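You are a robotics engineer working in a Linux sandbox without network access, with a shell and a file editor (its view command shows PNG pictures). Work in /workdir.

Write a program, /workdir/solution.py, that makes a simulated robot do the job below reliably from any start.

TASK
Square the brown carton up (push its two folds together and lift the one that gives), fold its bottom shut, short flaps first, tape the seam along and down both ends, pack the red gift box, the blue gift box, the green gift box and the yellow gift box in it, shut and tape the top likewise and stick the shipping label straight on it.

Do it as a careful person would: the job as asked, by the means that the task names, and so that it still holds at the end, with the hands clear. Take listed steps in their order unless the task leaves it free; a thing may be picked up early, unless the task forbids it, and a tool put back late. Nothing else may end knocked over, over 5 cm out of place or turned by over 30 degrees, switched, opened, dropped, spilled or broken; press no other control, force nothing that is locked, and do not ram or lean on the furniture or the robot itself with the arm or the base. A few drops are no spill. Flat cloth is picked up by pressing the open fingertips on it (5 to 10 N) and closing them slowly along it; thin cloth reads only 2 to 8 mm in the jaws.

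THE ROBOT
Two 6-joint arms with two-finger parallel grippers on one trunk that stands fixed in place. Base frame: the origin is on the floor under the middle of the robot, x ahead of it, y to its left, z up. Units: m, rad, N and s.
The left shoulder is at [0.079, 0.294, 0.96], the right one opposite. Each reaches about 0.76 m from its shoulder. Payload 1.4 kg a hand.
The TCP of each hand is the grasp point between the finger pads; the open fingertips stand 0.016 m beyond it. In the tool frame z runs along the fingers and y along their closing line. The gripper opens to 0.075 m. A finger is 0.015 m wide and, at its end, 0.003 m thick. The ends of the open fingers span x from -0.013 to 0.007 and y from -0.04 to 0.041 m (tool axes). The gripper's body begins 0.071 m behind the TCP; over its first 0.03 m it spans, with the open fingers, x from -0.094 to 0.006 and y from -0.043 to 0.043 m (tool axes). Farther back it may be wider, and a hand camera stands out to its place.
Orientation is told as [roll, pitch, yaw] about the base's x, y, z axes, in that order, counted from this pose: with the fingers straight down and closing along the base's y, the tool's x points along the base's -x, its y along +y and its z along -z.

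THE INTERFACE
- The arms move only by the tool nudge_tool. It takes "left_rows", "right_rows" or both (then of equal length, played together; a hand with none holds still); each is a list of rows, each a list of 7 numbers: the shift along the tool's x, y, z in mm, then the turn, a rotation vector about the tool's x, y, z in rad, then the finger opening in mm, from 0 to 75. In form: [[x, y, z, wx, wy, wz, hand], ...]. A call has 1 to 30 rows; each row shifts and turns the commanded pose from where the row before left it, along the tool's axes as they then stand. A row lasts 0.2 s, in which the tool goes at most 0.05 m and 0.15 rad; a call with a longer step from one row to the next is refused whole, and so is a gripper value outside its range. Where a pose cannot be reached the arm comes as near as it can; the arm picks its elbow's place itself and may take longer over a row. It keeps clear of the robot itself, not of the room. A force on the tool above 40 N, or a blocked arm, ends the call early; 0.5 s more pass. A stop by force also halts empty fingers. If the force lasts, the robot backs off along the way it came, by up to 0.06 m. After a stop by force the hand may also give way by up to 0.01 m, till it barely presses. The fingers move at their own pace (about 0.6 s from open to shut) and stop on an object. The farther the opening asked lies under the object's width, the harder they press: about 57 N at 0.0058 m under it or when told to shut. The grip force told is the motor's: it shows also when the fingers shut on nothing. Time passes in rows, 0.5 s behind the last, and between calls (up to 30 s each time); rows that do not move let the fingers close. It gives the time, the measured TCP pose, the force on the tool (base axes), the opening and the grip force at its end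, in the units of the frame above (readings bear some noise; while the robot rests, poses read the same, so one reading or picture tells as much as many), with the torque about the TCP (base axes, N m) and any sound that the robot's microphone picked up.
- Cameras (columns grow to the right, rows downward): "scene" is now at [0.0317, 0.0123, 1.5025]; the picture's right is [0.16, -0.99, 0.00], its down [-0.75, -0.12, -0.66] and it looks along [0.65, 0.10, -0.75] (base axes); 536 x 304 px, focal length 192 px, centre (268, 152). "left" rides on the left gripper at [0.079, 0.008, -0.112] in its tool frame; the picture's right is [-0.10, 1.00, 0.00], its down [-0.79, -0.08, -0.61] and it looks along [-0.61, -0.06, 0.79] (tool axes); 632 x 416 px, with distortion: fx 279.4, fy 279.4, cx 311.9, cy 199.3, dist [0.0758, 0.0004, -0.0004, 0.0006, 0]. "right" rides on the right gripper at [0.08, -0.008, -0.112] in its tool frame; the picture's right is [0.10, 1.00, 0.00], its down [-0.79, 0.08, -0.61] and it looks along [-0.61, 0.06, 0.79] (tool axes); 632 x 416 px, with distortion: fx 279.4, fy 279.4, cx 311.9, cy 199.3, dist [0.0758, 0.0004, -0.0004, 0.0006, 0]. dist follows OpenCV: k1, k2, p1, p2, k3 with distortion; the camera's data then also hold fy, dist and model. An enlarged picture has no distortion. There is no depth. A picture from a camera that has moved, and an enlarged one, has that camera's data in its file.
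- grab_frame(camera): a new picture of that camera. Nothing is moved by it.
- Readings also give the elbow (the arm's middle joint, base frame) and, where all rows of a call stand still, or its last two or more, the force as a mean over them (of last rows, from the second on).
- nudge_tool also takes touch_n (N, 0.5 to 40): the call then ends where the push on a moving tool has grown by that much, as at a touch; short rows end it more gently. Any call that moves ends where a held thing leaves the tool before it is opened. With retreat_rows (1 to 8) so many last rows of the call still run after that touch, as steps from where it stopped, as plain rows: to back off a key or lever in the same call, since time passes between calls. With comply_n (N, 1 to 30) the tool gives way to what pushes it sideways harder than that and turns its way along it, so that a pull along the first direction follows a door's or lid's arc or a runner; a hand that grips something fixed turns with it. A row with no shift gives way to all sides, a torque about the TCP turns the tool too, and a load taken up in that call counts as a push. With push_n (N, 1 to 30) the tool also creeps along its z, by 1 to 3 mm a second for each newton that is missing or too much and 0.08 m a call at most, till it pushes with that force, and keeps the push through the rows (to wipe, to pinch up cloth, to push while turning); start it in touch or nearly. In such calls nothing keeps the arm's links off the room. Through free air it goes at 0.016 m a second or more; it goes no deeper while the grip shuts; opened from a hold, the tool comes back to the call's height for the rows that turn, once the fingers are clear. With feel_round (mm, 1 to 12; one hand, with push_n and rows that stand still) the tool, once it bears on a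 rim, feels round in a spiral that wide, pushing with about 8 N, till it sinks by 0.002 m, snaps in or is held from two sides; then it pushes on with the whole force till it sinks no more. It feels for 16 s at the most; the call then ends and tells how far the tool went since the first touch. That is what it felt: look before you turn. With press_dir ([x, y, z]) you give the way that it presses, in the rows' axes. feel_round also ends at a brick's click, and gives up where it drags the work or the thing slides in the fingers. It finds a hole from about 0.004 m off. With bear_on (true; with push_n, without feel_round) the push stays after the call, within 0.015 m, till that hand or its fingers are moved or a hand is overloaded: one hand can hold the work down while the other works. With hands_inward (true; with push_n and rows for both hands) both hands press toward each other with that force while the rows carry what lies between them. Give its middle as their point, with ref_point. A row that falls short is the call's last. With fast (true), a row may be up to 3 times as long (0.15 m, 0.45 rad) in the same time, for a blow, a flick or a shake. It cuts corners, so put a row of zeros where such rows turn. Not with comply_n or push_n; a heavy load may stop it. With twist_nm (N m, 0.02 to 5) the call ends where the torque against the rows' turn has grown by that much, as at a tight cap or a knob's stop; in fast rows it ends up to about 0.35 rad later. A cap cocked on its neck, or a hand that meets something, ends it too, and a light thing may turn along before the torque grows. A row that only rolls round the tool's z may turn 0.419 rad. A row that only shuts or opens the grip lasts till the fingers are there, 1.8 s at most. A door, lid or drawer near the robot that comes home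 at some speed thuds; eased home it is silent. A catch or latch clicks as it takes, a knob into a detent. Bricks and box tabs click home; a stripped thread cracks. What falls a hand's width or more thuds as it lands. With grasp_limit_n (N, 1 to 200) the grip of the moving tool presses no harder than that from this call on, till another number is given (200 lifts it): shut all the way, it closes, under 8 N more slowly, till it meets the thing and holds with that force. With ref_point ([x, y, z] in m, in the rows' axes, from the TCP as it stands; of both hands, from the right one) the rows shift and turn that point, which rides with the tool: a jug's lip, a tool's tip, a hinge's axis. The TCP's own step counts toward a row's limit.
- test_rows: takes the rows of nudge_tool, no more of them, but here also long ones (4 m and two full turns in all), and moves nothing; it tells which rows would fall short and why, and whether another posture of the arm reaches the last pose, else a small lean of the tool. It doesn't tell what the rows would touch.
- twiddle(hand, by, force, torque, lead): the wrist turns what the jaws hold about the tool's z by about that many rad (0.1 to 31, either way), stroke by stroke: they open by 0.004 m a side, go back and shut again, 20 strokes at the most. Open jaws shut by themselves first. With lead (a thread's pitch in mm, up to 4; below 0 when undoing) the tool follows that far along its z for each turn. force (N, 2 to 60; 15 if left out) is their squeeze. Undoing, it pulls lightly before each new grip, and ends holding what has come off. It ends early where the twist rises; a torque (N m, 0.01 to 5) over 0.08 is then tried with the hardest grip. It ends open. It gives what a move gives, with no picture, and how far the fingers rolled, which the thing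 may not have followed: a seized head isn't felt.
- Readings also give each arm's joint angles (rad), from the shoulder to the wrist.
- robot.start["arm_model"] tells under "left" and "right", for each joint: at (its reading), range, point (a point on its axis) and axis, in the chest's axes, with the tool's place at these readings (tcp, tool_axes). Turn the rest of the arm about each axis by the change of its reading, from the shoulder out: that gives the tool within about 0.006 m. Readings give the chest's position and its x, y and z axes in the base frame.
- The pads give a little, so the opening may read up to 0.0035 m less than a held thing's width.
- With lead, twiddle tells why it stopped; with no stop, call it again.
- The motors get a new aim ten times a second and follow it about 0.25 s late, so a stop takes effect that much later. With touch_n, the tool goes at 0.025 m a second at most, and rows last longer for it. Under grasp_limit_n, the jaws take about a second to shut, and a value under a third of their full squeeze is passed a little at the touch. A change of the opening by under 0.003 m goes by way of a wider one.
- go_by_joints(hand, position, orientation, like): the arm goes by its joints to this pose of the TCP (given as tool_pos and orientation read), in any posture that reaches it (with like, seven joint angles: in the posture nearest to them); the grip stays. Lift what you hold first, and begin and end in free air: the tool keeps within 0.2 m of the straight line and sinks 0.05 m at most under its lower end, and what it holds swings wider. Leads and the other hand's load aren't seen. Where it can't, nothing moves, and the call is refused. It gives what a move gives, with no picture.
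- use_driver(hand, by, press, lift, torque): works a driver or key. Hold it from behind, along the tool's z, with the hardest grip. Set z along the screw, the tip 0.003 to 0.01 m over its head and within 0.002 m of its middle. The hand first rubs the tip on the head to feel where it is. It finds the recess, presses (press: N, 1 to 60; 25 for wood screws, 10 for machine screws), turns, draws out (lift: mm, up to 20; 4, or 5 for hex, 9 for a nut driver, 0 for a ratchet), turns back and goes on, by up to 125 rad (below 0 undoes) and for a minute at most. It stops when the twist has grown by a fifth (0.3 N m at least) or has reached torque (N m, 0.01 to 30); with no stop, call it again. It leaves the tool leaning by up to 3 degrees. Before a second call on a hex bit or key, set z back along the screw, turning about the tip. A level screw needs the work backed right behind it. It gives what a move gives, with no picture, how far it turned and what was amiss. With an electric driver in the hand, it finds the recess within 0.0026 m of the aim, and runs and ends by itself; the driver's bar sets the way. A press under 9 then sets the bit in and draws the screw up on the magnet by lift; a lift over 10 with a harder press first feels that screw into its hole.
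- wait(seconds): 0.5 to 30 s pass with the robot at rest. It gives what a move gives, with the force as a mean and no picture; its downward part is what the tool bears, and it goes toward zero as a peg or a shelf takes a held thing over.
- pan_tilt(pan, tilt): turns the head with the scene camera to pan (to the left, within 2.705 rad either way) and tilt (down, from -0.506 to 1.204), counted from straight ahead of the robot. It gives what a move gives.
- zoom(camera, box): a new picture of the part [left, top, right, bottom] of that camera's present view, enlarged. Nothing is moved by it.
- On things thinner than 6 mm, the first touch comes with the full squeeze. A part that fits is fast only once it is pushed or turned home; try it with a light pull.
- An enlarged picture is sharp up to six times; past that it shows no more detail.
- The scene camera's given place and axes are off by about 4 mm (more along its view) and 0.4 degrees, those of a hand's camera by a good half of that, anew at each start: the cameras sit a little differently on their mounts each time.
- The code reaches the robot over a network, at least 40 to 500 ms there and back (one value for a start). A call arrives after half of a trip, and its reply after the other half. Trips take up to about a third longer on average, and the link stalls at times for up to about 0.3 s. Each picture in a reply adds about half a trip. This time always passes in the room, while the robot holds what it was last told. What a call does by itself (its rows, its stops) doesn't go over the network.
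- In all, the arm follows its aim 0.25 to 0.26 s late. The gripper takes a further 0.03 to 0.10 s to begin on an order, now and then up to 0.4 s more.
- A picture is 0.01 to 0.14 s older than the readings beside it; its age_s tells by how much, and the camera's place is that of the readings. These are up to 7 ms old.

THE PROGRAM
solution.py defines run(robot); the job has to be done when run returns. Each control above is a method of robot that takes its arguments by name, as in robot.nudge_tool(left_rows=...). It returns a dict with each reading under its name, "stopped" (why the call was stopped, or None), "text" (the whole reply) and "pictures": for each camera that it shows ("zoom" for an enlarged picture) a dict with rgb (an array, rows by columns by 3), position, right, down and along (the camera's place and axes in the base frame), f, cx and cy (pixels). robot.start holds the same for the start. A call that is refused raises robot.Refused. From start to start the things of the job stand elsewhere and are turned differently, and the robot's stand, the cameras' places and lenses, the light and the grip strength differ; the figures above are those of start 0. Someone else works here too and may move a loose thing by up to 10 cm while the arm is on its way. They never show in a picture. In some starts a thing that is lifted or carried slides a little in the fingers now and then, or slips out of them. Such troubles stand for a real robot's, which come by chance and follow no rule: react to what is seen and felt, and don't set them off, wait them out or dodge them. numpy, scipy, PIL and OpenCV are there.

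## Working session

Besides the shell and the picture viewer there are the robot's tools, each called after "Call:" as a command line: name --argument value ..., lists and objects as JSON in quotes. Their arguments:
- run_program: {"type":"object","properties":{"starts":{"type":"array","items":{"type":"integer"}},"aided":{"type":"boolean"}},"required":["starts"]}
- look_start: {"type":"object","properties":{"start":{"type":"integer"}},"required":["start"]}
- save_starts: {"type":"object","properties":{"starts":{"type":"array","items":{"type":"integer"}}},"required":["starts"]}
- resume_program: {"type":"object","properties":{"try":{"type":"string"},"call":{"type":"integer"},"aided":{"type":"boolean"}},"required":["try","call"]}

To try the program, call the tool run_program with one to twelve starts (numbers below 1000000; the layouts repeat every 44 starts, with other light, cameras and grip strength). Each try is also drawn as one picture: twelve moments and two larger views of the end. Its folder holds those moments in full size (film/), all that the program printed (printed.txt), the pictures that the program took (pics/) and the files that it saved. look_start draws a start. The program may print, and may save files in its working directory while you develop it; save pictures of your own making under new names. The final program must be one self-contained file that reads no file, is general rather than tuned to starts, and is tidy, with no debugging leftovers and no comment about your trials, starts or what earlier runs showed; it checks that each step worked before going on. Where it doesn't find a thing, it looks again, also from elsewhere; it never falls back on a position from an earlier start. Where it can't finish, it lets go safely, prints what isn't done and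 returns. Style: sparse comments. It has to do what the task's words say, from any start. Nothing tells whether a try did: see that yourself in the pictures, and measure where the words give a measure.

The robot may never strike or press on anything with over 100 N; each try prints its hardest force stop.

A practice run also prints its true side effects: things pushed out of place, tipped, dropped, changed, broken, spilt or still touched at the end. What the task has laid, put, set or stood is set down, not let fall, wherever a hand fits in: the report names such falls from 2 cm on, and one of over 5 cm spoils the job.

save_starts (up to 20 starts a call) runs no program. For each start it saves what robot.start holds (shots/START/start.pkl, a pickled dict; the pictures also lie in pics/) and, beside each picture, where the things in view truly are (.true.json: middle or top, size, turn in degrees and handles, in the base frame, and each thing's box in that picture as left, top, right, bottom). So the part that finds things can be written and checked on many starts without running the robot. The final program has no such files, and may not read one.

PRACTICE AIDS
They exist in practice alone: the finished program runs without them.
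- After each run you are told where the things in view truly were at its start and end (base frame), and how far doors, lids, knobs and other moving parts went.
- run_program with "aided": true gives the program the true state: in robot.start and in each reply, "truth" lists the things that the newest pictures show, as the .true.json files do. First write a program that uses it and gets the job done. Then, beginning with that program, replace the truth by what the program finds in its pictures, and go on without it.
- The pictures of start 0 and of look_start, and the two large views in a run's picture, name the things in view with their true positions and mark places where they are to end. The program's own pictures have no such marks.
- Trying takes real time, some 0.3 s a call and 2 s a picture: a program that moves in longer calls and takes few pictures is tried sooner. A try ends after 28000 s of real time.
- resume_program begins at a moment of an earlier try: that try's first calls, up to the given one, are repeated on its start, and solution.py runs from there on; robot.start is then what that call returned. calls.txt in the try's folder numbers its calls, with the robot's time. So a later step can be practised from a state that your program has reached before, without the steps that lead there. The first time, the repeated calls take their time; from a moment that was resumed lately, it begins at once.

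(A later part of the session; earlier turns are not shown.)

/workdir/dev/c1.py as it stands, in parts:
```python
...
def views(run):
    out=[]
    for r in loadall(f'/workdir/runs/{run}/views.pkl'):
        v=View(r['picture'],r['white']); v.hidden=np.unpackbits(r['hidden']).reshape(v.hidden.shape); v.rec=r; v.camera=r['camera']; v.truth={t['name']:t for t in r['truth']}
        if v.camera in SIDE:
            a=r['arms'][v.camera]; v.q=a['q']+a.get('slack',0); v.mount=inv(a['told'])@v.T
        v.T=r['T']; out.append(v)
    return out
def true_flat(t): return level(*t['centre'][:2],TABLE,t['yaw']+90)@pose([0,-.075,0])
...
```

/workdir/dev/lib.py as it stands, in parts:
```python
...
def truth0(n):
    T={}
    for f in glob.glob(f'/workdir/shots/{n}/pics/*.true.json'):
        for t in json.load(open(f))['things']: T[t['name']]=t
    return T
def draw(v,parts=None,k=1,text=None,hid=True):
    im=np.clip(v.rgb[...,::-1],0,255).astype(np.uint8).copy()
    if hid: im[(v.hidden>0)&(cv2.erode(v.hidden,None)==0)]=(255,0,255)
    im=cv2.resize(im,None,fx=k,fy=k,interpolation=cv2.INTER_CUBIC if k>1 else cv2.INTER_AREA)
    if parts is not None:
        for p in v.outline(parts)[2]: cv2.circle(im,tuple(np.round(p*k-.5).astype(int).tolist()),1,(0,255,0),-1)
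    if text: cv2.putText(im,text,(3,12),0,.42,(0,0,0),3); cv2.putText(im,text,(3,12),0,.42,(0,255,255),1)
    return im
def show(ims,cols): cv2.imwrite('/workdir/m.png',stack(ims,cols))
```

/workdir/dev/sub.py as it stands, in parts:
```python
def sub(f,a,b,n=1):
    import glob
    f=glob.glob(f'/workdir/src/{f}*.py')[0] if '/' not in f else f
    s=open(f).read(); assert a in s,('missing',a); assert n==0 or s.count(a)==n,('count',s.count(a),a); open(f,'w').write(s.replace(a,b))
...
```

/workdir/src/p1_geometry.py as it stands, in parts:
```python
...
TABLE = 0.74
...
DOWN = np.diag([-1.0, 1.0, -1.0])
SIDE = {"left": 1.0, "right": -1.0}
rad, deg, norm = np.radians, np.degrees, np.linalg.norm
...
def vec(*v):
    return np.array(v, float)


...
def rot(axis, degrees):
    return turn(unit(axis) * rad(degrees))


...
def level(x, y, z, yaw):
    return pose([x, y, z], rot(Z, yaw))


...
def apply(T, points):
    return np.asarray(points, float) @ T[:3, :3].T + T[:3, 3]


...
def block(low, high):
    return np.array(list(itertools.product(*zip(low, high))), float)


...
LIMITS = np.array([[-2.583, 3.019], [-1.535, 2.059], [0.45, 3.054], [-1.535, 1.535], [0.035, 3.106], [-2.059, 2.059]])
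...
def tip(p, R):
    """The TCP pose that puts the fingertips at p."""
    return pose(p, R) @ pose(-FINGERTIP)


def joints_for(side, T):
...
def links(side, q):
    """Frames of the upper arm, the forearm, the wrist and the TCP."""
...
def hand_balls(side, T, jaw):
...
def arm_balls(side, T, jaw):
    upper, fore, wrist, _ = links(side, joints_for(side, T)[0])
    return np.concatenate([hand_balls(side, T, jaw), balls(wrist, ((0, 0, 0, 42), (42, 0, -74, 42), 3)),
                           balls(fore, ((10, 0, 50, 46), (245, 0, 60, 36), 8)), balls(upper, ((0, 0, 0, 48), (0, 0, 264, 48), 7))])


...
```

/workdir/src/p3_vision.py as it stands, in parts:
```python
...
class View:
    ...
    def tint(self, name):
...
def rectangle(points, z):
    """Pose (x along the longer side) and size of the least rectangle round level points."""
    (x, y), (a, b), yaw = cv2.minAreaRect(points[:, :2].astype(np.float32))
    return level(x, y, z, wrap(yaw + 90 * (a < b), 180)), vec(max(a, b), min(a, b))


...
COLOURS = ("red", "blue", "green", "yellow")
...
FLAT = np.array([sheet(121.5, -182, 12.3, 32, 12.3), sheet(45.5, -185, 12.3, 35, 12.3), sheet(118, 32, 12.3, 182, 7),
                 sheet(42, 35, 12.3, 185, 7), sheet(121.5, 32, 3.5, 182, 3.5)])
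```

```bash
cd /workdir && for f in dev/lib.py dev/debug.py dev/x1.py dev/mk.sh dev/fake.py dev/c1.py dev/c6.py dev/sub.py dev/mont.py dev/last.sh; do echo "=== $f"; cat $f; done
```

```text
=== dev/lib.py
import glob,pickle,json,os,sys
for _f in sorted(glob.glob('/workdir/src/p*.py')): exec(compile(open(_f).read(),_f,'exec'))
np.set_printoptions(precision=4, suppress=True, linewidth=170)
def stack(ims,cols):
    h=max(i.shape[0] for i in ims); w=max(i.shape[1] for i in ims); rows=(len(ims)+cols-1)//cols
    M=np.zeros((rows*h,cols*w,3),np.uint8)
    for k,i in enumerate(ims): M[k//cols*h:k//cols*h+i.shape[0],k%cols*w:k%cols*w+i.shape[1]]=i
    return M
def loadall(f):
    out=[]
    with open(f,'rb') as h:
        while True:
            try: out.append(pickle.load(h))
            except EOFError: return out
def truth0(n):
    T={}
    for f in glob.glob(f'/workdir/shots/{n}/pics/*.true.json'):
        for t in json.load(open(f))['things']: T[t['name']]=t
    return T
def draw(v,parts=None,k=1,text=None,hid=True):
    im=np.clip(v.rgb[...,::-1],0,255).astype(np.uint8).copy()
    if hid: im[(v.hidden>0)&(cv2.erode(v.hidden,None)==0)]=(255,0,255)
    im=cv2.resize(im,None,fx=k,fy=k,interpolation=cv2.INTER_CUBIC if k>1 else cv2.INTER_AREA)
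    if parts is not None:
        for p in v.outline(parts)[2]: cv2.circle(im,tuple(np.round(p*k-.5).astype(int).tolist()),1,(0,255,0),-1)
    if text: cv2.putText(im,text,(3,12),0,.42,(0,0,0),3); cv2.putText(im,text,(3,12),0,.42,(0,255,255),1)
    return im
def show(ims,cols): cv2.imwrite('/workdir/m.png',stack(ims,cols))
=== dev/debug.py


# ================================================================ development only
import pickle, os, inspect, copy, time as _time
np.set_printoptions(precision=4, suppress=True, linewidth=170)
def note(*a):
    with open('notes.txt', 'a') as f: print(*a, file=f)
def dump(name, o):
    with open(name, 'ab') as f: pickle.dump(o, f)
def fm(v, k=1000): return '(' + ' '.join(f'{x * k:.0f}' for x in v) + ')'
def caller():
    skip = {'send', 'move', 'swing', 'settle', 'grip', 'caller', 'call', '_send', '_view', 'look', 'zoom', 'view', '<lambda>', '<dictcomp>', 'both'}
    f = inspect.currentframe()
    while f.f_code.co_name in skip: f = f.f_back
    return f'{f.f_code.co_name}:{f.f_lineno}'
def true_box(truth):
    T = {t['name'].replace('brown carton', '').strip(): t for t in truth}
    W = dict(left=vec(-.1118, 0, 0), right=vec(.1118, 0, 0), front=vec(0, .0767, 0), back=vec(0, -.0767, 0))
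    P, Q = [], []
    for n, w in W.items():
        k = '' if n == 'front' else n + ' wall'
        if k in T: P.append(w); Q.append(T[k]['centre'])
        for e, s in (('top', 1), ('bottom', -1)):
            if f'{n} {e} flap' in T: P.append(w + s * Z * (.042 if w[0] else .0455)); Q.append(T[f'{n} {e} flap']['pivot'])
    if len(P) < 3: return None
    P, Q = np.array(P), np.array(Q)
    if np.linalg.svd(P - P.mean(0))[1][1] < .01: return None
    R = Rotation.align_vectors(Q - Q.mean(0), P - P.mean(0))[0].as_matrix()
    return pose(Q.mean(0) - R @ P.mean(0), R)
def brief(truth):
    B = true_box(truth); T = {t['name'].replace('brown carton ', ''): t for t in truth}
    o = '' if B is None else f'B{fm(B[:3, 3])} y{wrap(yaw_of(B) - 30, 180) + 30 if abs(B[2, 0]) < .7 else wrap(deg(np.arctan2(B[1, 2], B[0, 2])), 180):.0f} t{deg(np.arccos(np.clip(B[2, 2], -1, 1))):.0f}'
    w = [T[k]['now'] for k in ('left wall', 'right wall') if k in T]
    if w: o += f' w{w[0]:.0f}'
    for e in ('bottom', 'top'):
        a = [T.get(f'{n} {e} flap') for n in ('left', 'right', 'front', 'back')]
        if any(t and abs(t['now']) > 2 for t in a): o += f' {e[0]}[' + ' '.join(f"{t['now']:.0f}" if t else '-' for t in a) + ']'
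    return o
class Spy:
    def __init__(s, robot):
        s._r = robot; s.start = robot.start; s.Refused = robot.Refused; s.last = robot.start; s.calls = 0; s.time = robot.start.get('time', 0)
    def __getattr__(s, n):
        def call(**k):
            r = getattr(s._r, n)(**k); s.calls += 1; s.last = r; s.time = r.get('time', s.time)
            for l in r['text'].split('\n') if n in ('nudge_tool', 'wait') else ():
                if l and not l.startswith(('time', 'left_', 'right_', 'chest', 'head', 'left joints allow', 'right joints allow', 'stops so far')): note('   >', l[:200])
            return r
        return call
    truth = property(lambda s: {t['name']: t for t in s.last.get('truth', [])})
SPY = None
def spy(robot):
    global SPY
    SPY = Spy(robot); return SPY
def _patch():
    send, view = Body.send, Eyes.view
    def _send(self, rows, **o):
        ok = send(self, rows, **o); out = []
        for s in rows:
            a = self.arms[s]
            out.append(f"{s[0]}{fm(a.end)} e{fm(a.end - apply(a.goal, a.push_at))} F{fm(a.force, 1)} w{a.width:.0f}")
        note(f' #{SPY.calls} {SPY.time:.0f}s {caller()}', ' '.join(out), brief(SPY.last.get('truth', [])))
        dump('moves.pkl', dict(call=SPY.calls, time=SPY.time, by=caller(), arms={s: dict(a.__dict__) for s, a in self.arms.items()}, truth=SPY.last.get('truth', []), rows=rows))
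        return ok
    def _view(self, picture, camera):
        v = view(self, picture, camera)
        dump('views.pkl', dict(call=SPY.calls, by=caller(), camera=camera, picture=picture, white=self.white[camera], T=v.T, hidden=np.packbits(v.hidden), arms={s: dict(a.__dict__) for s, a in self.body.arms.items()}, truth=SPY.last.get('truth', [])))
        return v
    Body.send, Eyes.view = _send, _view
_patch()
=== dev/x1.py
PARK = both(lambda s: pose([0.25, 0.37 * SIDE[s], 0.98], DOWN))
def look_poses(side, middle, other, count=9):
    """Postures, as unlike each other as may be, in which a hand's camera looks at a point of the table."""
    s, pool = SIDE[side], []
    for yaw, lean, pitch, far in itertools.product((-30, 0, 45, 90, 120), (0, 20, 40), (0, 20, 40), (0.26, 0.32, 0.38, 0.44)):
        T = pose(middle, rot(X, -s * lean) @ rot(Y, -pitch) @ rot(Z, -s * yaw) @ DOWN)
        T = T @ pose(-apply(camera_mount(side), far * unit([0, -0.25, 1])))
        if margin(side, T) > 0.12 and (T @ camera_mount(side))[2, 3] > TABLE + 0.5 * far:
            x, y, z, r = (spheres := arm_balls(side, T, 75)).T
            if min(z - r) > TABLE + 0.1 and max(x + r) < 0.6 and max(s * y + r) < 0.45 and min(x[:40]) > 0.13 and gap(spheres, other) > 0.06:
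                pool.append((joints_for(side, T)[0] * [2, 2, 1.5, 1, 1, 0.7], T))
    chosen = pool[:1]
    while len(chosen) < min(count, len(pool)):
        chosen.append(max(pool, key=lambda a: min(norm(a[0] - b[0]) for b in chosen)))
    return [T for _, T in sorted(chosen, key=lambda a: -a[0][5])]
def run(robot):
    robot=spy(robot); b=Body(robot); e=Eyes(robot,b)
    b.swing(**PARK); e.face()
    e.zoom(block((.2,-.1,TABLE),(.72,.55,TABLE))); e.zoom(block((.25,-.6,TABLE),(.8,-.12,TABLE+.05)))
    T=flat_in(e.scene); e.zoom(apply(T,FLAT))
    for s in SIDE:
        o='left' if s=='right' else 'right'
        for P in look_poses(s,T[:3,3],arm_balls(o,PARK[o],75)):
            b.swing(**{s:P},rest=2); e.look(s)
        b.swing(**{s:PARK[s]})
=== dev/mk.sh
#!/bin/bash
# mk.sh extra files...: builds solution.py
cd /workdir; cat src/p*.py dev/debug.py "$@" > solution.py
=== dev/fake.py
# dry run of solution.py against a kinematic stub
import sys,runpy,pickle,os,numpy as np
os.makedirs('/tmp/dry',exist_ok=True); os.chdir('/tmp/dry'); os.system('rm -f *')
g=runpy.run_path('/workdir/solution.py'); globals().update(g)
class R:
    Refused=type('Refused',(Exception,),{})
    def __init__(s):
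        s.start=pickle.load(open(f'/workdir/shots/{sys.argv[1] if len(sys.argv)>1 else 2}/start.pkl','rb'))
        s.start.pop('truth',None); s.s=dict(s.start); s.s['stopped']=None; s.s['text']=''
    def nudge_tool(s,**k):
        s.s=dict(s.s)
        for h in SIDE:
            T=pose(s.s[h+'_tool_pos'],Rotation.from_euler('xyz',s.s[h+'_orientation']).as_matrix()@DOWN)
            for r in k.get(h+'_rows',[]):
                assert np.linalg.norm(r[:3])<=50 and np.linalg.norm(r[3:6])<=.15
                T=T@pose(np.array(r[:3])/1000,Rotation.from_rotvec(r[3:6]).as_matrix())
            s.s[h+'_tool_pos']=T[:3,3]; s.s[h+'_orientation']=Rotation.from_matrix(T[:3,:3]@DOWN).as_euler('xyz')
        return s.s
    def __getattr__(s,n): return lambda **k: dict(s.s,pictures=dict(s.start['pictures'],zoom=s.start['pictures']['scene']))
g['run'](R()); print('dry ok')
=== dev/c1.py
exec(open('/workdir/dev/lib.py').read())
def views(run):
    out=[]
    for r in loadall(f'/workdir/runs/{run}/views.pkl'):
        v=View(r['picture'],r['white']); v.hidden=np.unpackbits(r['hidden']).reshape(v.hidden.shape); v.rec=r; v.camera=r['camera']; v.truth={t['name']:t for t in r['truth']}
        if v.camera in SIDE:
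            a=r['arms'][v.camera]; v.q=a['q']+a.get('slack',0); v.mount=inv(a['told'])@v.T
        v.T=r['T']; out.append(v)
    return out
def true_flat(t): return level(*t['centre'][:2],TABLE,t['yaw']+90)@pose([0,-.075,0])
def err(T,t,per=360,dy=0):
    if T is None: return 'None'
    if t is None: return '?'
    if isinstance(t,dict): t=level(*t['centre'],t['yaw']+dy)
    d=(T-t)[:2,3]*1000; return f'({d[0]:.0f} {d[1]:.0f} {wrap(yaw_of(T)-yaw_of(t),per):.1f})'
=== dev/c6.py
exec(open('/workdir/dev/c1.py').read())
ims=[]
for n in (0,2,4,7,11,13,16,17):
    V=views(f'033_start{n}'); t=V[0].truth; T=true_flat(t['brown carton'])
    e=Eyes.__new__(Eyes); e.error={'scene':np.eye(4)}
    F0=flat_in(V[0]); F=flat_in(V[3]); F2=e.calibrate_head(V[3],F)
    for v in V[:4]: v.T=v.T@e.error['scene']
    g=gun_in(V[2]); l=label_in(V[2])
    print(n,err(F0,T),err(F2,T),'|',*[err(gift_in(V[1],c),t.get(c+' gift box'),180) for c in COLOURS],'|',err(g,t.get('red tape gun')),err(l,t.get('shipping label'),dy=90))
    im=draw(V[2],sum(placed(GUN,g),[]) if g is not None else None); im[V[2].tint('paper')>0]=(255,255,0); im[V[2].tint('tape')>0]//=2
    ims.append(im[:,60:500])
show(ims,4)
=== dev/sub.py
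def sub(f,a,b,n=1):
    import glob
    f=glob.glob(f'/workdir/src/{f}*.py')[0] if '/' not in f else f
    s=open(f).read(); assert a in s,('missing',a); assert n==0 or s.count(a)==n,('count',s.count(a),a); open(f,'w').write(s.replace(a,b))
def between(f,a,b,new):
    import glob
    f=glob.glob(f'/workdir/src/{f}*.py')[0] if '/' not in f else f
    s=open(f).read(); i=s.index(a); j=s.index(b,i+1) if b else len(s); open(f,'w').write(s[:i]+new+s[j:])
=== dev/mont.py
#!/usr/bin/env python3
import sys, cv2, numpy as np, os
# usage: mont.py cols scale files...
cols=int(sys.argv[1]); sc=float(sys.argv[2]); fs=sys.argv[3:]
ims=[]
for f in fs:
    crop=None
    if '@' in f: f,c=f.split('@'); crop=[int(v) for v in c.split(',')]
    im=cv2.imread(f)
    if crop: im=im[crop[1]:crop[3],crop[0]:crop[2]]
    im=cv2.resize(im,None,fx=sc,fy=sc,interpolation=cv2.INTER_CUBIC if sc>1 else cv2.INTER_AREA)
    lab=os.path.basename(f)[:-4]
    if len(set(os.path.dirname(g) for g in fs))>1: lab=f.split('/')[-3]+' '+lab
    cv2.putText(im,lab,(3,12),cv2.FONT_HERSHEY_SIMPLEX,0.42,(0,0,0),3);cv2.putText(im,lab,(3,12),cv2.FONT_HERSHEY_SIMPLEX,0.42,(0,255,255),1)
    ims.append(im)
h=max(i.shape[0] for i in ims); w=max(i.shape[1] for i in ims)
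rows=(len(ims)+cols-1)//cols
M=np.zeros((rows*h,cols*w,3),np.uint8)
for k,i in enumerate(ims): M[k//cols*h:k//cols*h+i.shape[0],k%cols*w:k%cols*w+i.shape[1]]=i
cv2.imwrite(os.environ.get('O','/workdir/m.png'),M); print(M.shape)
=== dev/last.sh
#!/bin/bash
# last.sh [cols scale [tail]]
cd /workdir; R=$(ls -d runs/*/ | tail -1); echo $R; tail -${3:-60} $R/notes.txt | cut -c1-200; dev/mont.py ${1:-3} ${2:-1} $(ls $R/pics/*.png | grep -v -e /000_ -e scene)
```

```bash
cd /workdir && for f in dev/ec.py dev/e5.py dev/e6.py dev/e7.py dev/e8.py dev/e10.py ; do echo "=== $f"; cat $f; done
```

```text
=== dev/ec.py
ROLLER=vec(.1415,-.0505,0)
both=lambda f:{s:f(s) for s in SIDE}
def setup(robot,run,at=(0.4,0,.9),z=2.5):
    b = Body(robot); b.resume(run)
    b.scene = b.look('scene')
    def see(t,at=at,z=z,names=('flap',)):
        b.zoom_at(vec(*at),z); b.tell(t,names)
        try: B=true_box(b); note(B[:3,3],B[:3,0],B[:3,2]); return B
        except Exception: pass
    return b,see
def gun_at(B,u,w,pitch=45,v=0):
    nose=vec(-np.cos(rad(pitch)),0,-np.sin(rad(pitch)))
    return B@pose([u,v,w],axes(np.cross(X,-Z),nose))@pose(-ROLLER)
=== dev/e5.py
def run(robot):
    b = Body(robot)
    robot.pan_tilt(pan=0, tilt=1.0)
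    b.scene = b.look('scene')
    see=lambda t:(b.zoom_at(vec(0.36,0.05,0.82),2.5), b.tell(t,['left wall','inside','bottom']))
    RL=rot(X,-35)@DOWN; RR=rot(X,30)@DOWN; x=.36; F=23
    L=tip([x,.19,.7435],RL); R=tip([x,-.189,.7443],RR)
    b.move(left=tip([x,.21,0.77],RL),right=tip([x,-.2,0.77],RR),jaw=dict(left=0,right=11))
    b.move(left=[tip([x,.21,.7445],RL),L],right=[shifted(R,-.012*Y)]*2,speed=0.04,exact=True)
    L=shifted(L,-.003*Z)
    b.move(left=L,right=R,speed=0.02,push=dict(left=vec(0,0,-12)))
    b.move(left=[L]*5,right=[R]*5,push=dict(left=np.linspace(b.left.push,vec(0,-F*.7,-12),6)[1:],right=np.linspace(b.right.push,vec(0,F,-1),6)[1:]),rest=1)
    def arc(a): return tip([x,-.033-0.148*np.cos(rad(a))-.008,0.741+0.135*np.sin(rad(a))],RR)
    def go(A,speed):
        fr=[np.interp(a,[7,20,40,60,80],[F,17,9,4,0]) for a in A]
        b.move(left=L,right=[arc(a) for a in A],push=dict(left=[vec(0,-f*.7*np.cos(rad(a)),-12) for f,a in zip(fr,A)],right=[rot(X,-a)@vec(0,f,1.5) for f,a in zip(fr,A)]),speed=speed)
    go((7,12,20),.025); see(20)
    go((30,40),.04); b.tell(40,['wall'])
    go((50,60),.04); see(60)
    go((70,80,90),.05); see(90)
    b.move(right=tip([x,-.15,.89],RR),speed=0.06); b.tell('back',['wall'])
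    b.now=robot.wait(seconds=10); see('wait')
    b.move(right=[tip([x,-.18,.84],RR),tip([x,-.08,.85],RR),tip([x,-.0,.85],RR)],speed=0.06); see(105)
    b.move(right=tip([x,-.15,.85],RR),speed=0.06); see('back')
=== dev/e6.py
def run(robot):
    b = Body(robot); b.resume('015_start2')
    b.scene = b.look('scene')
    see=lambda t:(b.zoom_at(vec(0.36,0.1,0.82),2.5), b.tell(t,['left wall','inside','bottom']))
    RL=rot(X,-35)@DOWN; RR=rot(X,30)@DOWN; x=.36
    def arc(a,r=.125,off=.003): return tip(vec(x,-.029,.743)+rot(X,-a)@vec(0,-r,-off),RR)
    def top(a,h=0): return tip(vec(x,-.029+.06,.747+h)+rot(X,-a)@vec(0,-.147,0),RL)
    b.move(left=[tip([x,.22,.76],RL),tip([x,.3,.85],RL),tip([x,.3,.93],RL)])
    b.move(left=top(118,.04),right=[arc(a,.135) for a in (100,110,116)],speed=.1); see(120)
    b.move(left=[top(118),top(125)],speed=.04)
    b.move(right=tip([x,-.15,.87],RR)); see(125)
    b.move(left=[top(a) for a in (135,145)],speed=.04); see(145)
    b.move(left=[top(a) for a in (135,125,115,105)]+[top(105,.04)],speed=.06); see('rel')
    RF=rot(Y,-30)@DOWN
    def flap(a,r=.05): return tip(vec(.315,.03,.89)+rot(Y,-a)@vec(-r,0,.006),RF)
    b.move(left=tip([x,.3,.95],RL),right=[tip([.28,-.15,.93],RF),flap(-30)])
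    b.move(right=[flap(a) for a in (0,15,30)],speed=.05); b.tell(30,['bottom'])
    b.move(right=[flap(a) for a in (15,0,-15)],speed=.05); b.tell('rel',['bottom'])
    b.move(right=[flap(a) for a in (0,15,30,45,60,75,90)],speed=.05); see(90)
    b.move(right=[flap(a) for a in (75,60,45,30,15,0,-15)],speed=.08); see('rel')
=== dev/e7.py
def roll(b,C,half,to,jaw=55,F=12,beta=35,d0=55,see=None):
    def hand(side,C,delta,out=0):
        s=SIDE[side]; d=rot(Y,-delta)@-Z
        return tip(C+vec(0,s*(half+out),0),axes(np.cos(rad(beta))*-s*Y+np.sin(rad(beta))*d,d))
    both=lambda f:{s:f(s) for s in SIDE}
    b.move(**both(lambda s:[hand(s,C+.13*Z,d0,.04),hand(s,C,d0,.03)]),jaw=jaw)
    b.move(**both(lambda s:hand(s,C,d0,.005)),speed=.04)
    sq=both(lambda s:-SIDE[s]*F*Y)
    b.move(**both(lambda s:[hand(s,C,d0,.005)]*4),push=both(lambda s:np.linspace(0*Y,sq[s],5)[1:]))
    see('squeezed')
    A=np.linspace(0,90,10)
    cs=[C+.02*Z]+[C+(to-C)*a/90+Z*(.02+.04*np.sin(rad(2*a))) for a in A[1:]]
    b.move(**both(lambda s:[hand(s,c,d0-a,.005) for c,a in zip(cs,A)]),push=sq,speed=.08,spin=.4)
    see('turned')
    b.move(**both(lambda s:hand(s,to-.003*Z,d0-90,.005)),push=sq,speed=.03)
    b.move(**both(lambda s:hand(s,to-.003*Z,d0-90,.04)),speed=.04)
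    see('down')
def run(robot):
    b = Body(robot); b.resume('017_start2')
    b.scene = b.look('scene')
    def see(t):
        b.zoom_at(vec(0.36,0.03,0.85),2); b.tell(t,['left wall','flap'])
        if b.truth: B=true_box(b); note(B[:3,3],B[:3,0],B[:3,2])
    roll(b,vec(.362,.072,.8185),.1135,vec(.37,0,.861),see=see)
=== dev/e8.py
def run(robot):
    b = Body(robot); b.resume('018_start2')
    b.scene = b.look('scene')
    def see(t):
        b.zoom_at(vec(0.36,0.0,0.9),2.5); b.tell(t,['left wall','flap'])
        if b.truth: B=true_box(b); note(B[:3,3],B[:3,0],B[:3,2])
    B=pose([.367,-.003,.861],rot(Z,-4))
    def flap(s,a,r=.055,off=.006):
        k=SIDE[s]; tilt=np.interp(a,[0,60,135],[50,40,20])
        R=axes(rot(X,-k*tilt)@-Z,k*Y)
        return B@tip(vec(0,k*.1118,.042)+rot(X,k*a)@vec(0,k*off,r),R)
    both=lambda f:{s:f(s) for s in SIDE}
    go=lambda A,**k:b.move(**both(lambda s:[flap(s,a) for a in A]),**k)
    b.move(**both(lambda s:flap(s,0,off=.06)),jaw=0)
    b.move(**both(lambda s:flap(s,0,off=.02)),speed=.08)
    go((0,15,30,45),speed=.04); see(45)
    go((60,75,90),speed=.04); see(90)
    go((75,60,45,30,15,0),speed=.08); see('rel')
    go((30,60,75,90,105,120),speed=.06); see(120)
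    go((100,75,60,45,30,15),speed=.08); b.tell('rel',['bottom'])
    go((30,60,75,90,105,120,135,150),speed=.06); see(150)
    go((125,100,75,60,45,30),speed=.08); b.tell('rel',['bottom'])
    b.now=robot.wait(seconds=10); see('rel')
=== dev/e10.py
def run(robot):
    b = Body(robot); b.resume('020_start2')
    b.scene = b.look('scene')
    def see(t):
        b.zoom_at(vec(0.4,0.0,0.9),2.5); b.tell(t,['left wall','flap'])
        if b.truth: B=true_box(b); note(B[:3,3],B[:3,0],B[:3,2]); return B
    both=lambda f:{s:f(s) for s in SIDE}
    B=pose([.374,-.004,.861],rot(Z,87)); B1=pose([.41,-.02,.861],rot(Z,25))
    RG=rot(X,-12)@axes(-Z,Y)
    G=lambda z:tip([0,.04,z],RG)
    b.swing(left=[shifted(b.left.goal,vec(0,.06,.06)),B@G(.14)],right=[shifted(b.right.goal,vec(0,-.08,.07)),tip([.35,-.25,.98],DOWN)],jaw=dict(left=45,right=0))
    b.move(left=B@G(.05),speed=.06)
    b.move(left=B@G(.05),jaw=60,rest=2); b.tell('spread',['bottom'])
    for z in (.04,.03,.02,.01):
        b.move(left=B@G(z),speed=.02,push=dict(left=-2*Z)); b.tell(z,['bottom'])
    b.move(left=B@G(.01)); see('down')
    b.move(left=[blend(B,B1,s)@G(.01) for s in np.linspace(0,1,8)[1:]],speed=.06,spin=.35)
    T=see('yawed')
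    B=B1 if T is None else pose(T[:3,3]-vec(0,.01,0),axes(Z,-T[:3,0]))
    def flap(s,a,r=.052,off=.005):
        k=SIDE[s]
        return B@tip(vec(0,k*.0767,.0455)+rot(X,k*a)@vec(0,k*off,r),rot(X,-k*40)@rot(Y,-18+k*14)@DOWN)
    def go(s,A,f=3,**k): b.move(**{s:[flap(s,a) for a in A]},push={s:[B[:3,:3]@rot(X,SIDE[s]*a)@vec(0,-SIDE[s]*f,0) for a in A]},**k)
    b.swing(right=flap('right',0,off=.05))
    b.move(right=flap('right',0,off=.015),speed=.08)
    go('right',(0,15,30),speed=.03); see(30)
    go('right',(45,60,75,90),speed=.03); see(90)
```

```bash
cd /workdir && for f in dev/e12.py dev/e16.py dev/e13.py; do echo "=== $f"; cat $f; done; ls runs; ls runs/032_start2 runs/032_start2/pics runs/032_start2/film; cat shots/2/pics/000_scene.true.json | python3 -c "
import json,sys
d=json.load(sys.stdin)
for t in d['things']: print({k:v for k,v in t.items() if k!='box'})
" | cut -c1-330
```

```text
=== dev/e12.py
def run(robot):
    b,see=setup(robot,'027_start2')
    B=pose([.41,-.02,.861],rot(Z,25)); RB=B[:3,:3]
    def flap(s,d,h,tilt=45,x=0):
        k=SIDE[s]
        return eased(s,B@tip(vec(x,k*(.0767-d)-.005*(k<0),.0455+h),rot(X,-k*tilt)@rot(Y,-18+k*14)@DOWN))
    edge=lambda s,a,up=0,x=0:flap(s,.0755*np.sin(rad(a))+.016,.0755*np.cos(rad(a))+up,60,x)
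    def force(s,a,F=3.5):
        V=min(9,F/max(np.sin(rad(a)),.01)); return RB@vec(0,-SIDE[s]*(F-V*np.sin(rad(a)))/np.cos(rad(a)),-V)
    s='right'; A=(70,80,88)
    b.move(right=[edge(s,a) for a in A],left=[flap('left',-.04,.095,60,-.03)],push={s:[force(s,a,5) for a in A]},speed=.04,rest=20); b.tell('r',['bottom'])
    b.move(right=[edge(s,65),edge(s,45,.015),flap(s,.04,.06,x=.03)],speed=.08)
    b.move(right=[flap(s,.04,.03,x=.03),flap(s,.047,0,x=.03)],push={s:[-2*Z,-7*Z]},speed=.04); b.tell('r',['bottom'])
    s='left'
    b.move(left=edge(s,0,.018,-.03),speed=.1)
    b.move(left=edge(s,0,0,-.03),push={s:-9*Z},speed=.03)
    A=(10,20,30,40,50,60,70,80,86)
    b.move(left=[edge(s,a,0,-.03) for a in A],push={s:[force(s,a,4) for a in A]},speed=.03,rest=20); see('left')
    H=lambda h:eased('left',B@tip([-.06,0,.0455+h],rot(Z,-35)@rot(Y,-45)@DOWN))
    b.move(left=[edge(s,65,0,-.03),edge(s,45,.015,-.03)],speed=.08)
    b.swing(left=H(.07),jaw=75); b.tell('off',['bottom'])
    b.move(left=H(0),push={s:-10*Z},speed=.04); see('hold')
    Gun=pose([.384,-.381-.012,.769],rot(Z,10)); G=tip([-.04,-.017,-.02],rot(Y,-40)@DOWN)
    b.swing(right=[flap('right',0,.06),flap('right',-.1,.06),shifted(Gun@G,vec(0,0,.11))],jaw=60); b.look('right')
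    b.move(right=Gun@G,speed=.06,exact=True); b.look('right')
    b.move(right=Gun@G,jaw=0,rest=4); see('grip',(.35,-.38,.8),3,['gun']); b.look('right')
    b.right.weight,b.right.weight_at=3,apply(inv(G),vec(10,0,0)/1000)
    b.move(right=shifted(Gun@G,.1*Z),speed=.06,exact=True); see('up',(.35,-.38,.85),3,['gun']); b.look('right')
=== dev/e16.py
def run(robot):
    b,see=setup(robot,'027_start2')
    B=pose([.41,-.02,.861],rot(Z,25)); RB=B[:3,:3]
    def flap(s,d,h,tilt=45,x=0):
        k=SIDE[s]
        return eased(s,B@tip(vec(x,k*(.0767-d)-.005*(k<0),.0455+h),rot(X,-k*tilt)@rot(Y,-18+k*14)@DOWN))
    edge=lambda s,a,up=0,x=0:flap(s,.0755*np.sin(rad(a))+.016,.0755*np.cos(rad(a))+up,60,x)
    def force(s,a,F=3.5):
        V=min(9,F/max(np.sin(rad(a)),.01)); return RB@vec(0,-SIDE[s]*(F-V*np.sin(rad(a)))/np.cos(rad(a)),-V)
    s='right'; A=(70,80,88)
    b.move(right=[edge(s,a) for a in A],left=[flap('left',-.04,.095,60,-.03)],push={s:[force(s,a,5) for a in A]},speed=.04,rest=20); b.tell('r',['bottom'])
    b.move(right=[edge(s,65),edge(s,45,.015),flap(s,.04,.06,x=.03)],speed=.08)
    b.move(right=[flap(s,.04,.03,x=.03),flap(s,.047,0,x=.03)],push={s:[-2*Z,-7*Z]},speed=.04); b.tell('r',['bottom'])
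    s='left'
    b.move(left=edge(s,0,.018,-.03),speed=.1)
    b.move(left=edge(s,0,0,-.03),push={s:-9*Z},speed=.03)
    A=(10,20,30,40,50,60,70,80,86)
    b.move(left=[edge(s,a,0,-.03) for a in A],push={s:[force(s,a,4) for a in A]},speed=.03,rest=20); b.tell('left',['bottom'])
    H=lambda h,B=B:eased('left',B@tip([-.07,0,.0455+h],rot(Z,-45)@rot(Y,-50)@DOWN))
    b.move(left=[edge(s,65,0,-.03),edge(s,45,.015,-.03)],speed=.08)
    b.swing(left=H(.07),jaw=75); b.tell('off',['bottom'])
    b.move(left=H(0),push={s:-10*Z},speed=.04); b.tell('hold',['bottom'])
    Gun=pose([.384,-.381-.012,.769],rot(Z,10)); G=tip([-.04,-.017,-.02],rot(Y,-40)@DOWN)
    b.swing(right=[flap('right',0,.06),flap('right',-.1,.06),shifted(Gun@G,vec(0,0,.11))],jaw=60)
    b.move(right=Gun@G,speed=.06,exact=True)
    b.move(right=Gun@G,jaw=0,rest=4)
    b.right.weight,b.right.weight_at=3,apply(inv(G),vec(10,0,0)/1000)
    b.move(right=shifted(Gun@G,.1*Z),speed=.06,exact=True)
    see0=see
    def see(t,pic=True):
        if pic: see0(t,(.4,0,.9),3.5,['gun','front bottom','back bottom','tape']); b.look('left')
        M=b.right.at@inv(G)
        note('##',t,'roller',(apply(inv(B)@M,ROLLER)*1000).round(),'F',(RB.T@b.right.force).round(1))
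    B=pose([.414,-.028,.9085],rot(Z,206)); RB=B[:3,:3]
    b.right.weight=3.8; b.right.push_at=apply(inv(G),ROLLER)
    P=lambda u,w,p=45:gun_at(B,u,w,p)@G
    go=lambda L,F,**k:b.move(right=[P(*l) for l in L],push=dict(right=[RB@vec(f[0],0,f[1]) for f in F]),speed=.02,**k)
    b.swing(right=[shifted(b.right.goal,vec(.05,.05,.2)),P(-.15,.06)])
    b.move(right=P(-.15,-.045),speed=.06,exact=True)
    go([(-.1256,-.045)],[(4,0)],rest=5); see('on',0)
    go([(-.1256,-.025)],[(3,2)]); see('up',0)
    go([(-.1256,-.005)],[(3,2)]); see('up',0)
    go([(-.122,.009),(-.11,.012)],[(3,0),(2,-4)]); see('corner',0)
    go([(-.09,.012)],[(2,-5)]); see('top',0)
    go([(-.06,.012)],[(2,-5)]); see('top',0)
    S=lambda h:eased('left',B@tip([0,-.06,h],rot(Z,180)@rot(X,-40)@axes(-Z,Y)))
    b.move(left=H(.03),speed=.05); b.tell('free',['bottom'])
    b.swing(left=[shifted(H(.04),vec(-.03,.12,0)),shifted(S(.05),.04*Y)]); see('free')
    b.move(left=[S(.02),S(0)],push=dict(left=[0*Z,-10*Z]),speed=.04)
    go([(0,.012)],[(2,-5)]); see('mid',0)
    go([(.11,.012,40)],[(2,-5)]); see('end')
    go([(.122,.009,38),(.1256,-.005,36)],[(-1,-4),(-3,-3)]); see('corner',0)
    go([(.1256,-.055,35)],[(-3,-3)]); see('down')
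    for u,w,p in ((.128,-.065,45),(.132,-.07,58),(.138,-.08,70),(.14,-.09,80)):
        try: go([(u,w,p)],[(-3,-4)],spin=.3); see(p,p>60)
        except Trouble as e: note(e)
    go([(.19,-.04,45)],[(0,0)],spin=.3); see('away')
=== dev/e13.py
def run(robot):
    b,see0=setup(robot,'028_start2')
    G=tip([-.04,-.017,-.02],rot(Y,-40)@DOWN)
    def see(t):
        see0(t,(.46,0,.92),4,['gun','front bottom','back bottom','tape']); b.look('left')
        M=b.right.at@inv(G); g=b.truth.get('red tape gun'); note('   model',M[:3,3],apply(M,[-.0934,-.017,0]),g and g['handles'],'roller',apply(inv(B)@M,ROLLER))
    B=pose([.412,-.017,.9085],rot(Z,206)); RB=B[:3,:3]
    b.right.weight=3.4; b.right.push_at=apply(inv(G),ROLLER)
    P=lambda u,w,p=45:gun_at(B,u,w,p)@G
    b.swing(right=[shifted(b.right.goal,vec(.05,.05,.2)),P(-.15,.06)],exact=True); see('over')
    b.move(right=P(-.15,-.045),speed=.06,exact=True); see('low')
002_start1
003_start0
004_start0
005_start2
006_start2
007_start2
008_start2
008_start8
009_start2
010_start2
011_start2
012_start2
013_start2
014_start2
015_start2
016_start2
017_start2
018_start2
019_start2
020_start2
021_start2
022_start2
023_start2
024_start2
025_start2
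026_start2
027_start2
028_start2
029_start2
030_start2
031_start2
032_start2
033_start0
033_start11
033_start13
033_start16
033_start17
033_start2
033_start4
033_start7
runs/032_start2:
calls.txt
film
film.png
log.pkl
notes.txt
pics
printed.txt
solution.py
states.pkl

runs/032_start2/film:
00_159s.png
01_165s.png
02_177s.png
03_188s.png
04_200s.png
05_212s.png
06_238s.png
07_253s.png
08_267s.png
09_284s.png
10_300s.png
11_301s.png

runs/032_start2/pics:
106_scene.json
106_scene.png
138_zoom.json
138_zoom.png
139_left.json
139_left.png
145_zoom.json
145_zoom.png
146_left.json
146_left.png
150_zoom.json
150_zoom.png
151_left.json
151_left.png
156_zoom.json
156_zoom.png
157_left.json
157_left.png
159_zoom.json
159_zoom.png
160_left.json
160_left.png
164_zoom.json
164_zoom.png
165_left.json
165_left.png
{'name': 'brown carton', 'centre': [0.36, 0.085, 0.742], 'size': [0.22, 0.091, 0.004], 'yaw': -90.0, 'tilt': 0, 'foot_top_z': [0.74, 0.743]}
{'name': 'red gift box', 'centre': [0.539, 0.101, 0.756], 'size': [0.056, 0.08, 0.032], 'yaw': 111.0, 'tilt': 0, 'foot_top_z': [0.74, 0.772]}
{'name': 'brown carton inside', 'top': [0.32, 0.085, 0.818], 'size': [0.208, 0.138], 'yaw': -90.0}
{'name': 'blue gift box', 'centre': [0.543, 0.271, 0.756], 'size': [0.056, 0.08, 0.032], 'yaw': -169.0, 'tilt': 0, 'foot_top_z': [0.74, 0.772]}
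{'name': 'green gift box', 'centre': [0.304, 0.26, 0.756], 'size': [0.056, 0.08, 0.032], 'yaw': -80.0, 'tilt': 0, 'foot_top_z': [0.74, 0.772]}
{'name': 'yellow gift box', 'centre': [0.408, 0.466, 0.756], 'size': [0.056, 0.08, 0.032], 'yaw': -123.0, 'tilt': 0, 'foot_top_z': [0.74, 0.772]}
{'name': 'shipping label', 'centre': [0.58, -0.27, 0.815], 'size': [0.076, 0.114, 0.0], 'yaw': -90.0, 'tilt': 0, 'foot_top_z': [0.814, 0.816]}
{'name': 'red tape gun', 'centre': [0.384, -0.381, 0.769], 'size': [0.307, 0.125, 0.058], 'yaw': 10.0, 'tilt': 0, 'foot_top_z': [0.74, 0.798], 'handles': [[0.295, -0.414, 0.769]]}
{'name': 'brown carton left bottom flap', 'centre': [0.28, 0.12, 0.748], 'handles': [[0.25, 0.096, 0.749]], 'moves': 'turns', 'axis': [0.0, -1.0, 0.03], 'pivot': [0.318, 0.12, 0.748], 'now': 0.0, 'shut_open': [90.0, 0.0]}
{'name': 'brown carton left wall', 'centre': [0.36, 0.12, 0.748], 'moves': 'turns', 'axis': [-1.0, 0.0, 0.0], 'pivot': [0.36, 0.045, 0.749], 'now': 2.0, 'shut_open': [90.0, 0.0]}
{'name': 'brown carton front bottom flap', 'centre': [0.276, 0.085, 0.742], 'handles': [[0.246, 0.121, 0.742]], 'moves': 'turns', 'axis': [0.0, 1.0, 0.0], 'pivot': [0.314, 0.085, 0.742], 'now': 0.0, 'shut_open': [90.0, 0.0]}
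{'name': 'brown carton left top flap', 'centre': [0.44, 0.12, 0.748], 'handles': [[0.47, 0.12, 0.748]], 'moves': 'turns', 'axis': [0.0, 1.0, -0.03], 'pivot': [0.402, 0.12, 0.748], 'now': 0.0, 'shut_open': [90.0, 0.0]}
{'name': 'brown carton front top flap', 'centre': [0.444, 0.085, 0.742], 'handles': [[0.474, 0.085, 0.742]], 'moves': 'turns', 'axis': [0.0, -1.0, 0.0], 'pivot': [0.406, 0.085, 0.742], 'now': 0.0, 'shut_open': [90.0, 0.0]}
{'name': 'brown carton right bottom flap', 'centre': [0.28, -0.1, 0.744], 'handles': [[0.25, -0.076, 0.744]], 'moves': 'turns', 'axis': [0.0, 1.0, -0.03], 'pivot': [0.318, -0.1, 0.744], 'now': -0.0, 'shut_open': [90.0, 0.0]}
{'name': 'brown carton right wall', 'centre': [0.36, -0.1, 0.744], 'moves': 'turns', 'axis': [-1.0, 0.0, 0.0], 'pivot': [0.36, -0.025, 0.743], 'now': 2.0, 'shut_open': [90.0, 0.0]}
{'name': 'label feeder', 'centre': [0.606, -0.27, 0.777], 'size': [0.12, 0.118, 0.075], 'yaw': -90.0, 'tilt': 0, 'foot_top_z': [0.74, 0.815]}
```

View /workdir/start0/pics/000_scene.png

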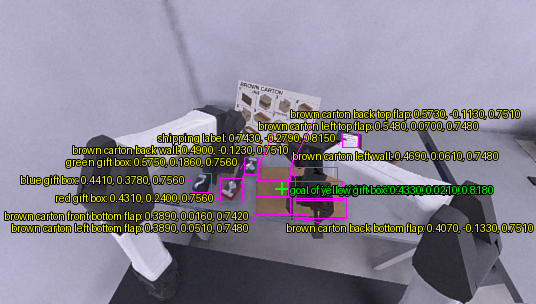

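```bash
cd /workdir && cat dev/e11.py; cat > dev/c7.py <<'E'
exec(open('/workdir/dev/c1.py').read())
ims=[]
for n in (0,2,4,7,11,13):
    V=views(f'033_start{n}'); v=V[1]
    im=draw(v); m=im.copy()
    for c,col in zip(COLOURS,((0,0,255),(255,0,0),(0,255,0),(0,255,255))): m[v.tint(c)>0]=col
    ims+= [im[20:290,60:480],m[20:290,60:480]]
show(ims,4)
E
OMP_NUM_THREADS=1 python3 dev/c7.py
```

```text
def run(robot):
    b = Body(robot); b.resume('024_start2')
    b.scene = b.look('scene')
    def see(t):
        b.zoom_at(vec(0.4,0.0,0.9),2.5); b.tell(t,['left wall','flap'])
        if b.truth: B=true_box(b); note(B[:3,3],B[:3,0],B[:3,2]); return B
    both=lambda f:{s:f(s) for s in SIDE}
    B=pose([.41,-.02,.861],rot(Z,25)); RB=B[:3,:3]
    G=lambda z,y=.05:tip([0,y,z],rot(X,-12)@axes(-Z,Y))
    b.move(left=B@G(.01,.04),jaw=40,rest=2)
    b.move(left=B@G(.055),speed=.06); b.move(left=B@G(.055),jaw=66,rest=2)
    b.move(left=B@G(.03),speed=.02,push=dict(left=-1*Z)); b.tell('wedge',['bottom'])
    def flap(s,d,h,tilt=45):
        k=SIDE[s]
        return B@tip(vec(0,k*(.0767-d)-.005*(k<0),.0455+h),rot(X,-k*tilt)@rot(Y,-18+k*14)@DOWN)
    edge=lambda a,up=0:flap('right',.0755*np.sin(rad(a))+.016,.0755*np.cos(rad(a))+up,60)
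    def force(a,F=3.5):
        V=min(9,F/max(np.sin(rad(a)),.01)); return RB@vec(0,(F-V*np.sin(rad(a)))/np.cos(rad(a)),-V)
    b.move(right=[flap('right',-.03,.095,60),edge(0,.018)],speed=.1)
    b.move(right=edge(0),push=dict(right=-9*Z),speed=.03); see('on')
    for A in ((10,20,30),(40,50,58)):
        b.move(right=[edge(a) for a in A],push=dict(right=[force(a) for a in A]),speed=.03); see(A)
    b.move(left=B@G(.03),jaw=50,rest=2); b.tell('free',['bottom'])
    b.move(left=[B@G(.08),eased('left',B@G(.14))],speed=.1)
    b.swing(left=[eased('left',flap('left',-.06,.1)),flap('left',-.03,.056)],jaw=0); see('round')
    b.move(right=[edge(50,.03),flap('right',0,.09),flap('right',0,.056)],speed=.08); see('off')
    def go(P):
        b.move(**both(lambda s:[flap(s,max(d,.025) if s=='right' else d,h) for d,h,_,_ in P]),push=both(lambda s:[RB@vec(0,-SIDE[s]*f,-g) for _,_,f,g in P]),speed=.03)
    go([(0,.056,1,0),(.015,.056,3,0),(.03,.052,4,0),(.045,.04,4,2)]); see(45)
    go([(.05,.02,2,5),(.05,0,0,7)]); see(90)
```

View /workdir/m.png

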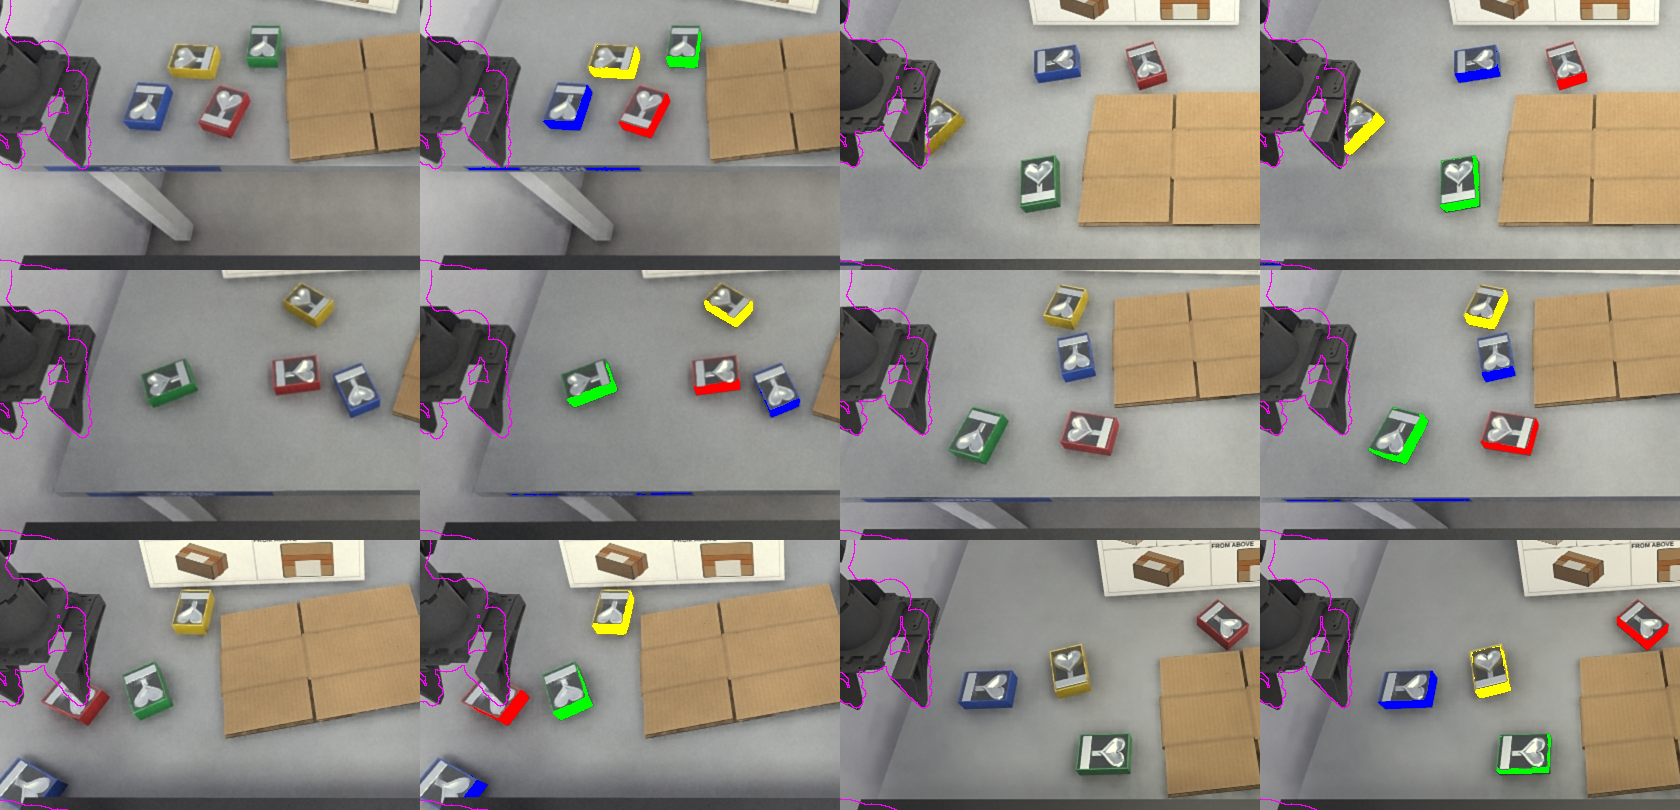

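```bash
cd /workdir && python3 - <<'E'
exec(open('dev/sub.py').read())
sub('p1',"links(side, joints_for(side, T)[0])","links(side, joints_for(side, T))")
E
cat > dev/k3.py <<'E'
exec(open('/workdir/dev/c1.py').read())
def margin(s,T):
    q=joints_for(s,T); return min(np.min(q-LIMITS[:,0]),np.min(LIMITS[:,1]-q))
ims=[]
for n in range(20):
    t=truth0(n); o=[]
    im=np.full((230,330,3),255,np.uint8); P=lambda p:np.round(np.c_[165-np.array(p)[:,1]*260,250-np.array(p)[:,0]*260]).astype(np.int32)
    for s in (1,-1):
        for r in (.53,.65): cv2.circle(im,tuple(P([[.06,.3*s]])[0].tolist()),int(r*260),(200,200,200))
    if 'brown carton' in t: cv2.fillConvexPoly(im,cv2.convexHull(P(apply(true_flat(t['brown carton']),FLAT.reshape(-1,3)))),(100,160,200))
    for k,v in t.items():
        if 'carton' in k and 'leaf' not in k or 'size' not in v or 'centre' not in v: continue
        col=dict(red=(0,0,255),blue=(255,0,0),green=(0,160,0),yellow=(0,200,220)).get(k.split()[0],(60,60,60))
        cv2.polylines(im,[cv2.convexHull(P(apply(level(*v['centre'],v['yaw']),block(-vec(*v['size'])/2,vec(*v['size'])/2))))],True,col,2)
    for c in COLOURS:
        g=t.get(c+' gift box')
        if not g: o.append('?'); continue
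        G=level(*g['centre'],g['yaw']+90); bestc=None
        for s in SIDE:
            for f,p,r in itertools.product((0,180),range(-60,61,10),(0,-8,8,-16,16)):
                T=G@tip([0,0,-.005],rot(Z,f)@rot(X,r)@rot(Y,p)@DOWN)
                if margin(s,T)>.06 and min(hand_balls(s,T,75)@[0,0,1,-1])>TABLE-.005:
                    k=(abs(r)*5+abs(p)+(s=='right')*200,s[0],p,r)
                    bestc=k if bestc is None or k<bestc else bestc
        o.append(f"{norm(G[:2,3]-[.06,.3]):.2f}"+('' if bestc and bestc[0]==0 else str(bestc and bestc[1:])))
    print(n,*o); cv2.putText(im,str(n),(3,20),0,.7,(0,0,0),2); cv2.rectangle(im,(0,0),(329,229),(0,0,0)); ims.append(im)
show(ims,5)
E
OMP_NUM_THREADS=1 python3 dev/k3.py
```

```text
0 0.38 0.39 0.53('l', -10, 0) 0.48
1 0.62('l', -40, 0) 0.37 0.32 0.46
2 0.52('l', -10, 0) 0.48 0.25 0.39
3 0.33 0.43 0.68None 0.52
4 0.42 0.45 0.36 0.57('l', 0, 8)
5 0.45 0.64None 0.55('l', -20, 0) 0.38
6 0.65('l', -40, 0) 0.46 0.34 0.67('l', -50, -8)
7 0.30 0.43 0.28 0.54('l', -20, 0)
8 0.38 0.57('l', -30, 0) 0.38 0.48
9 0.39 0.31 0.57('l', 0, -16) 0.49
10 0.65('l', -40, 0) 0.40 0.45 0.35
11 0.33 0.24 0.31 0.46
12 0.54('l', 0, -8) 0.36 0.54 0.40
13 0.56('l', 0, -8) 0.31 0.25 0.35
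14 0.22 0.22 0.34 0.48
15 0.29 0.29 0.66('r', -50, 0) 0.45
16 0.56('l', -20, 0) 0.28 0.45 0.47
17 0.53('l', -10, 0) 0.39 0.28 0.44
18 0.52('l', -10, 0) 0.35 0.66None 0.48
19 0.32 0.42 0.52('l', -10, 0) 0.53
```

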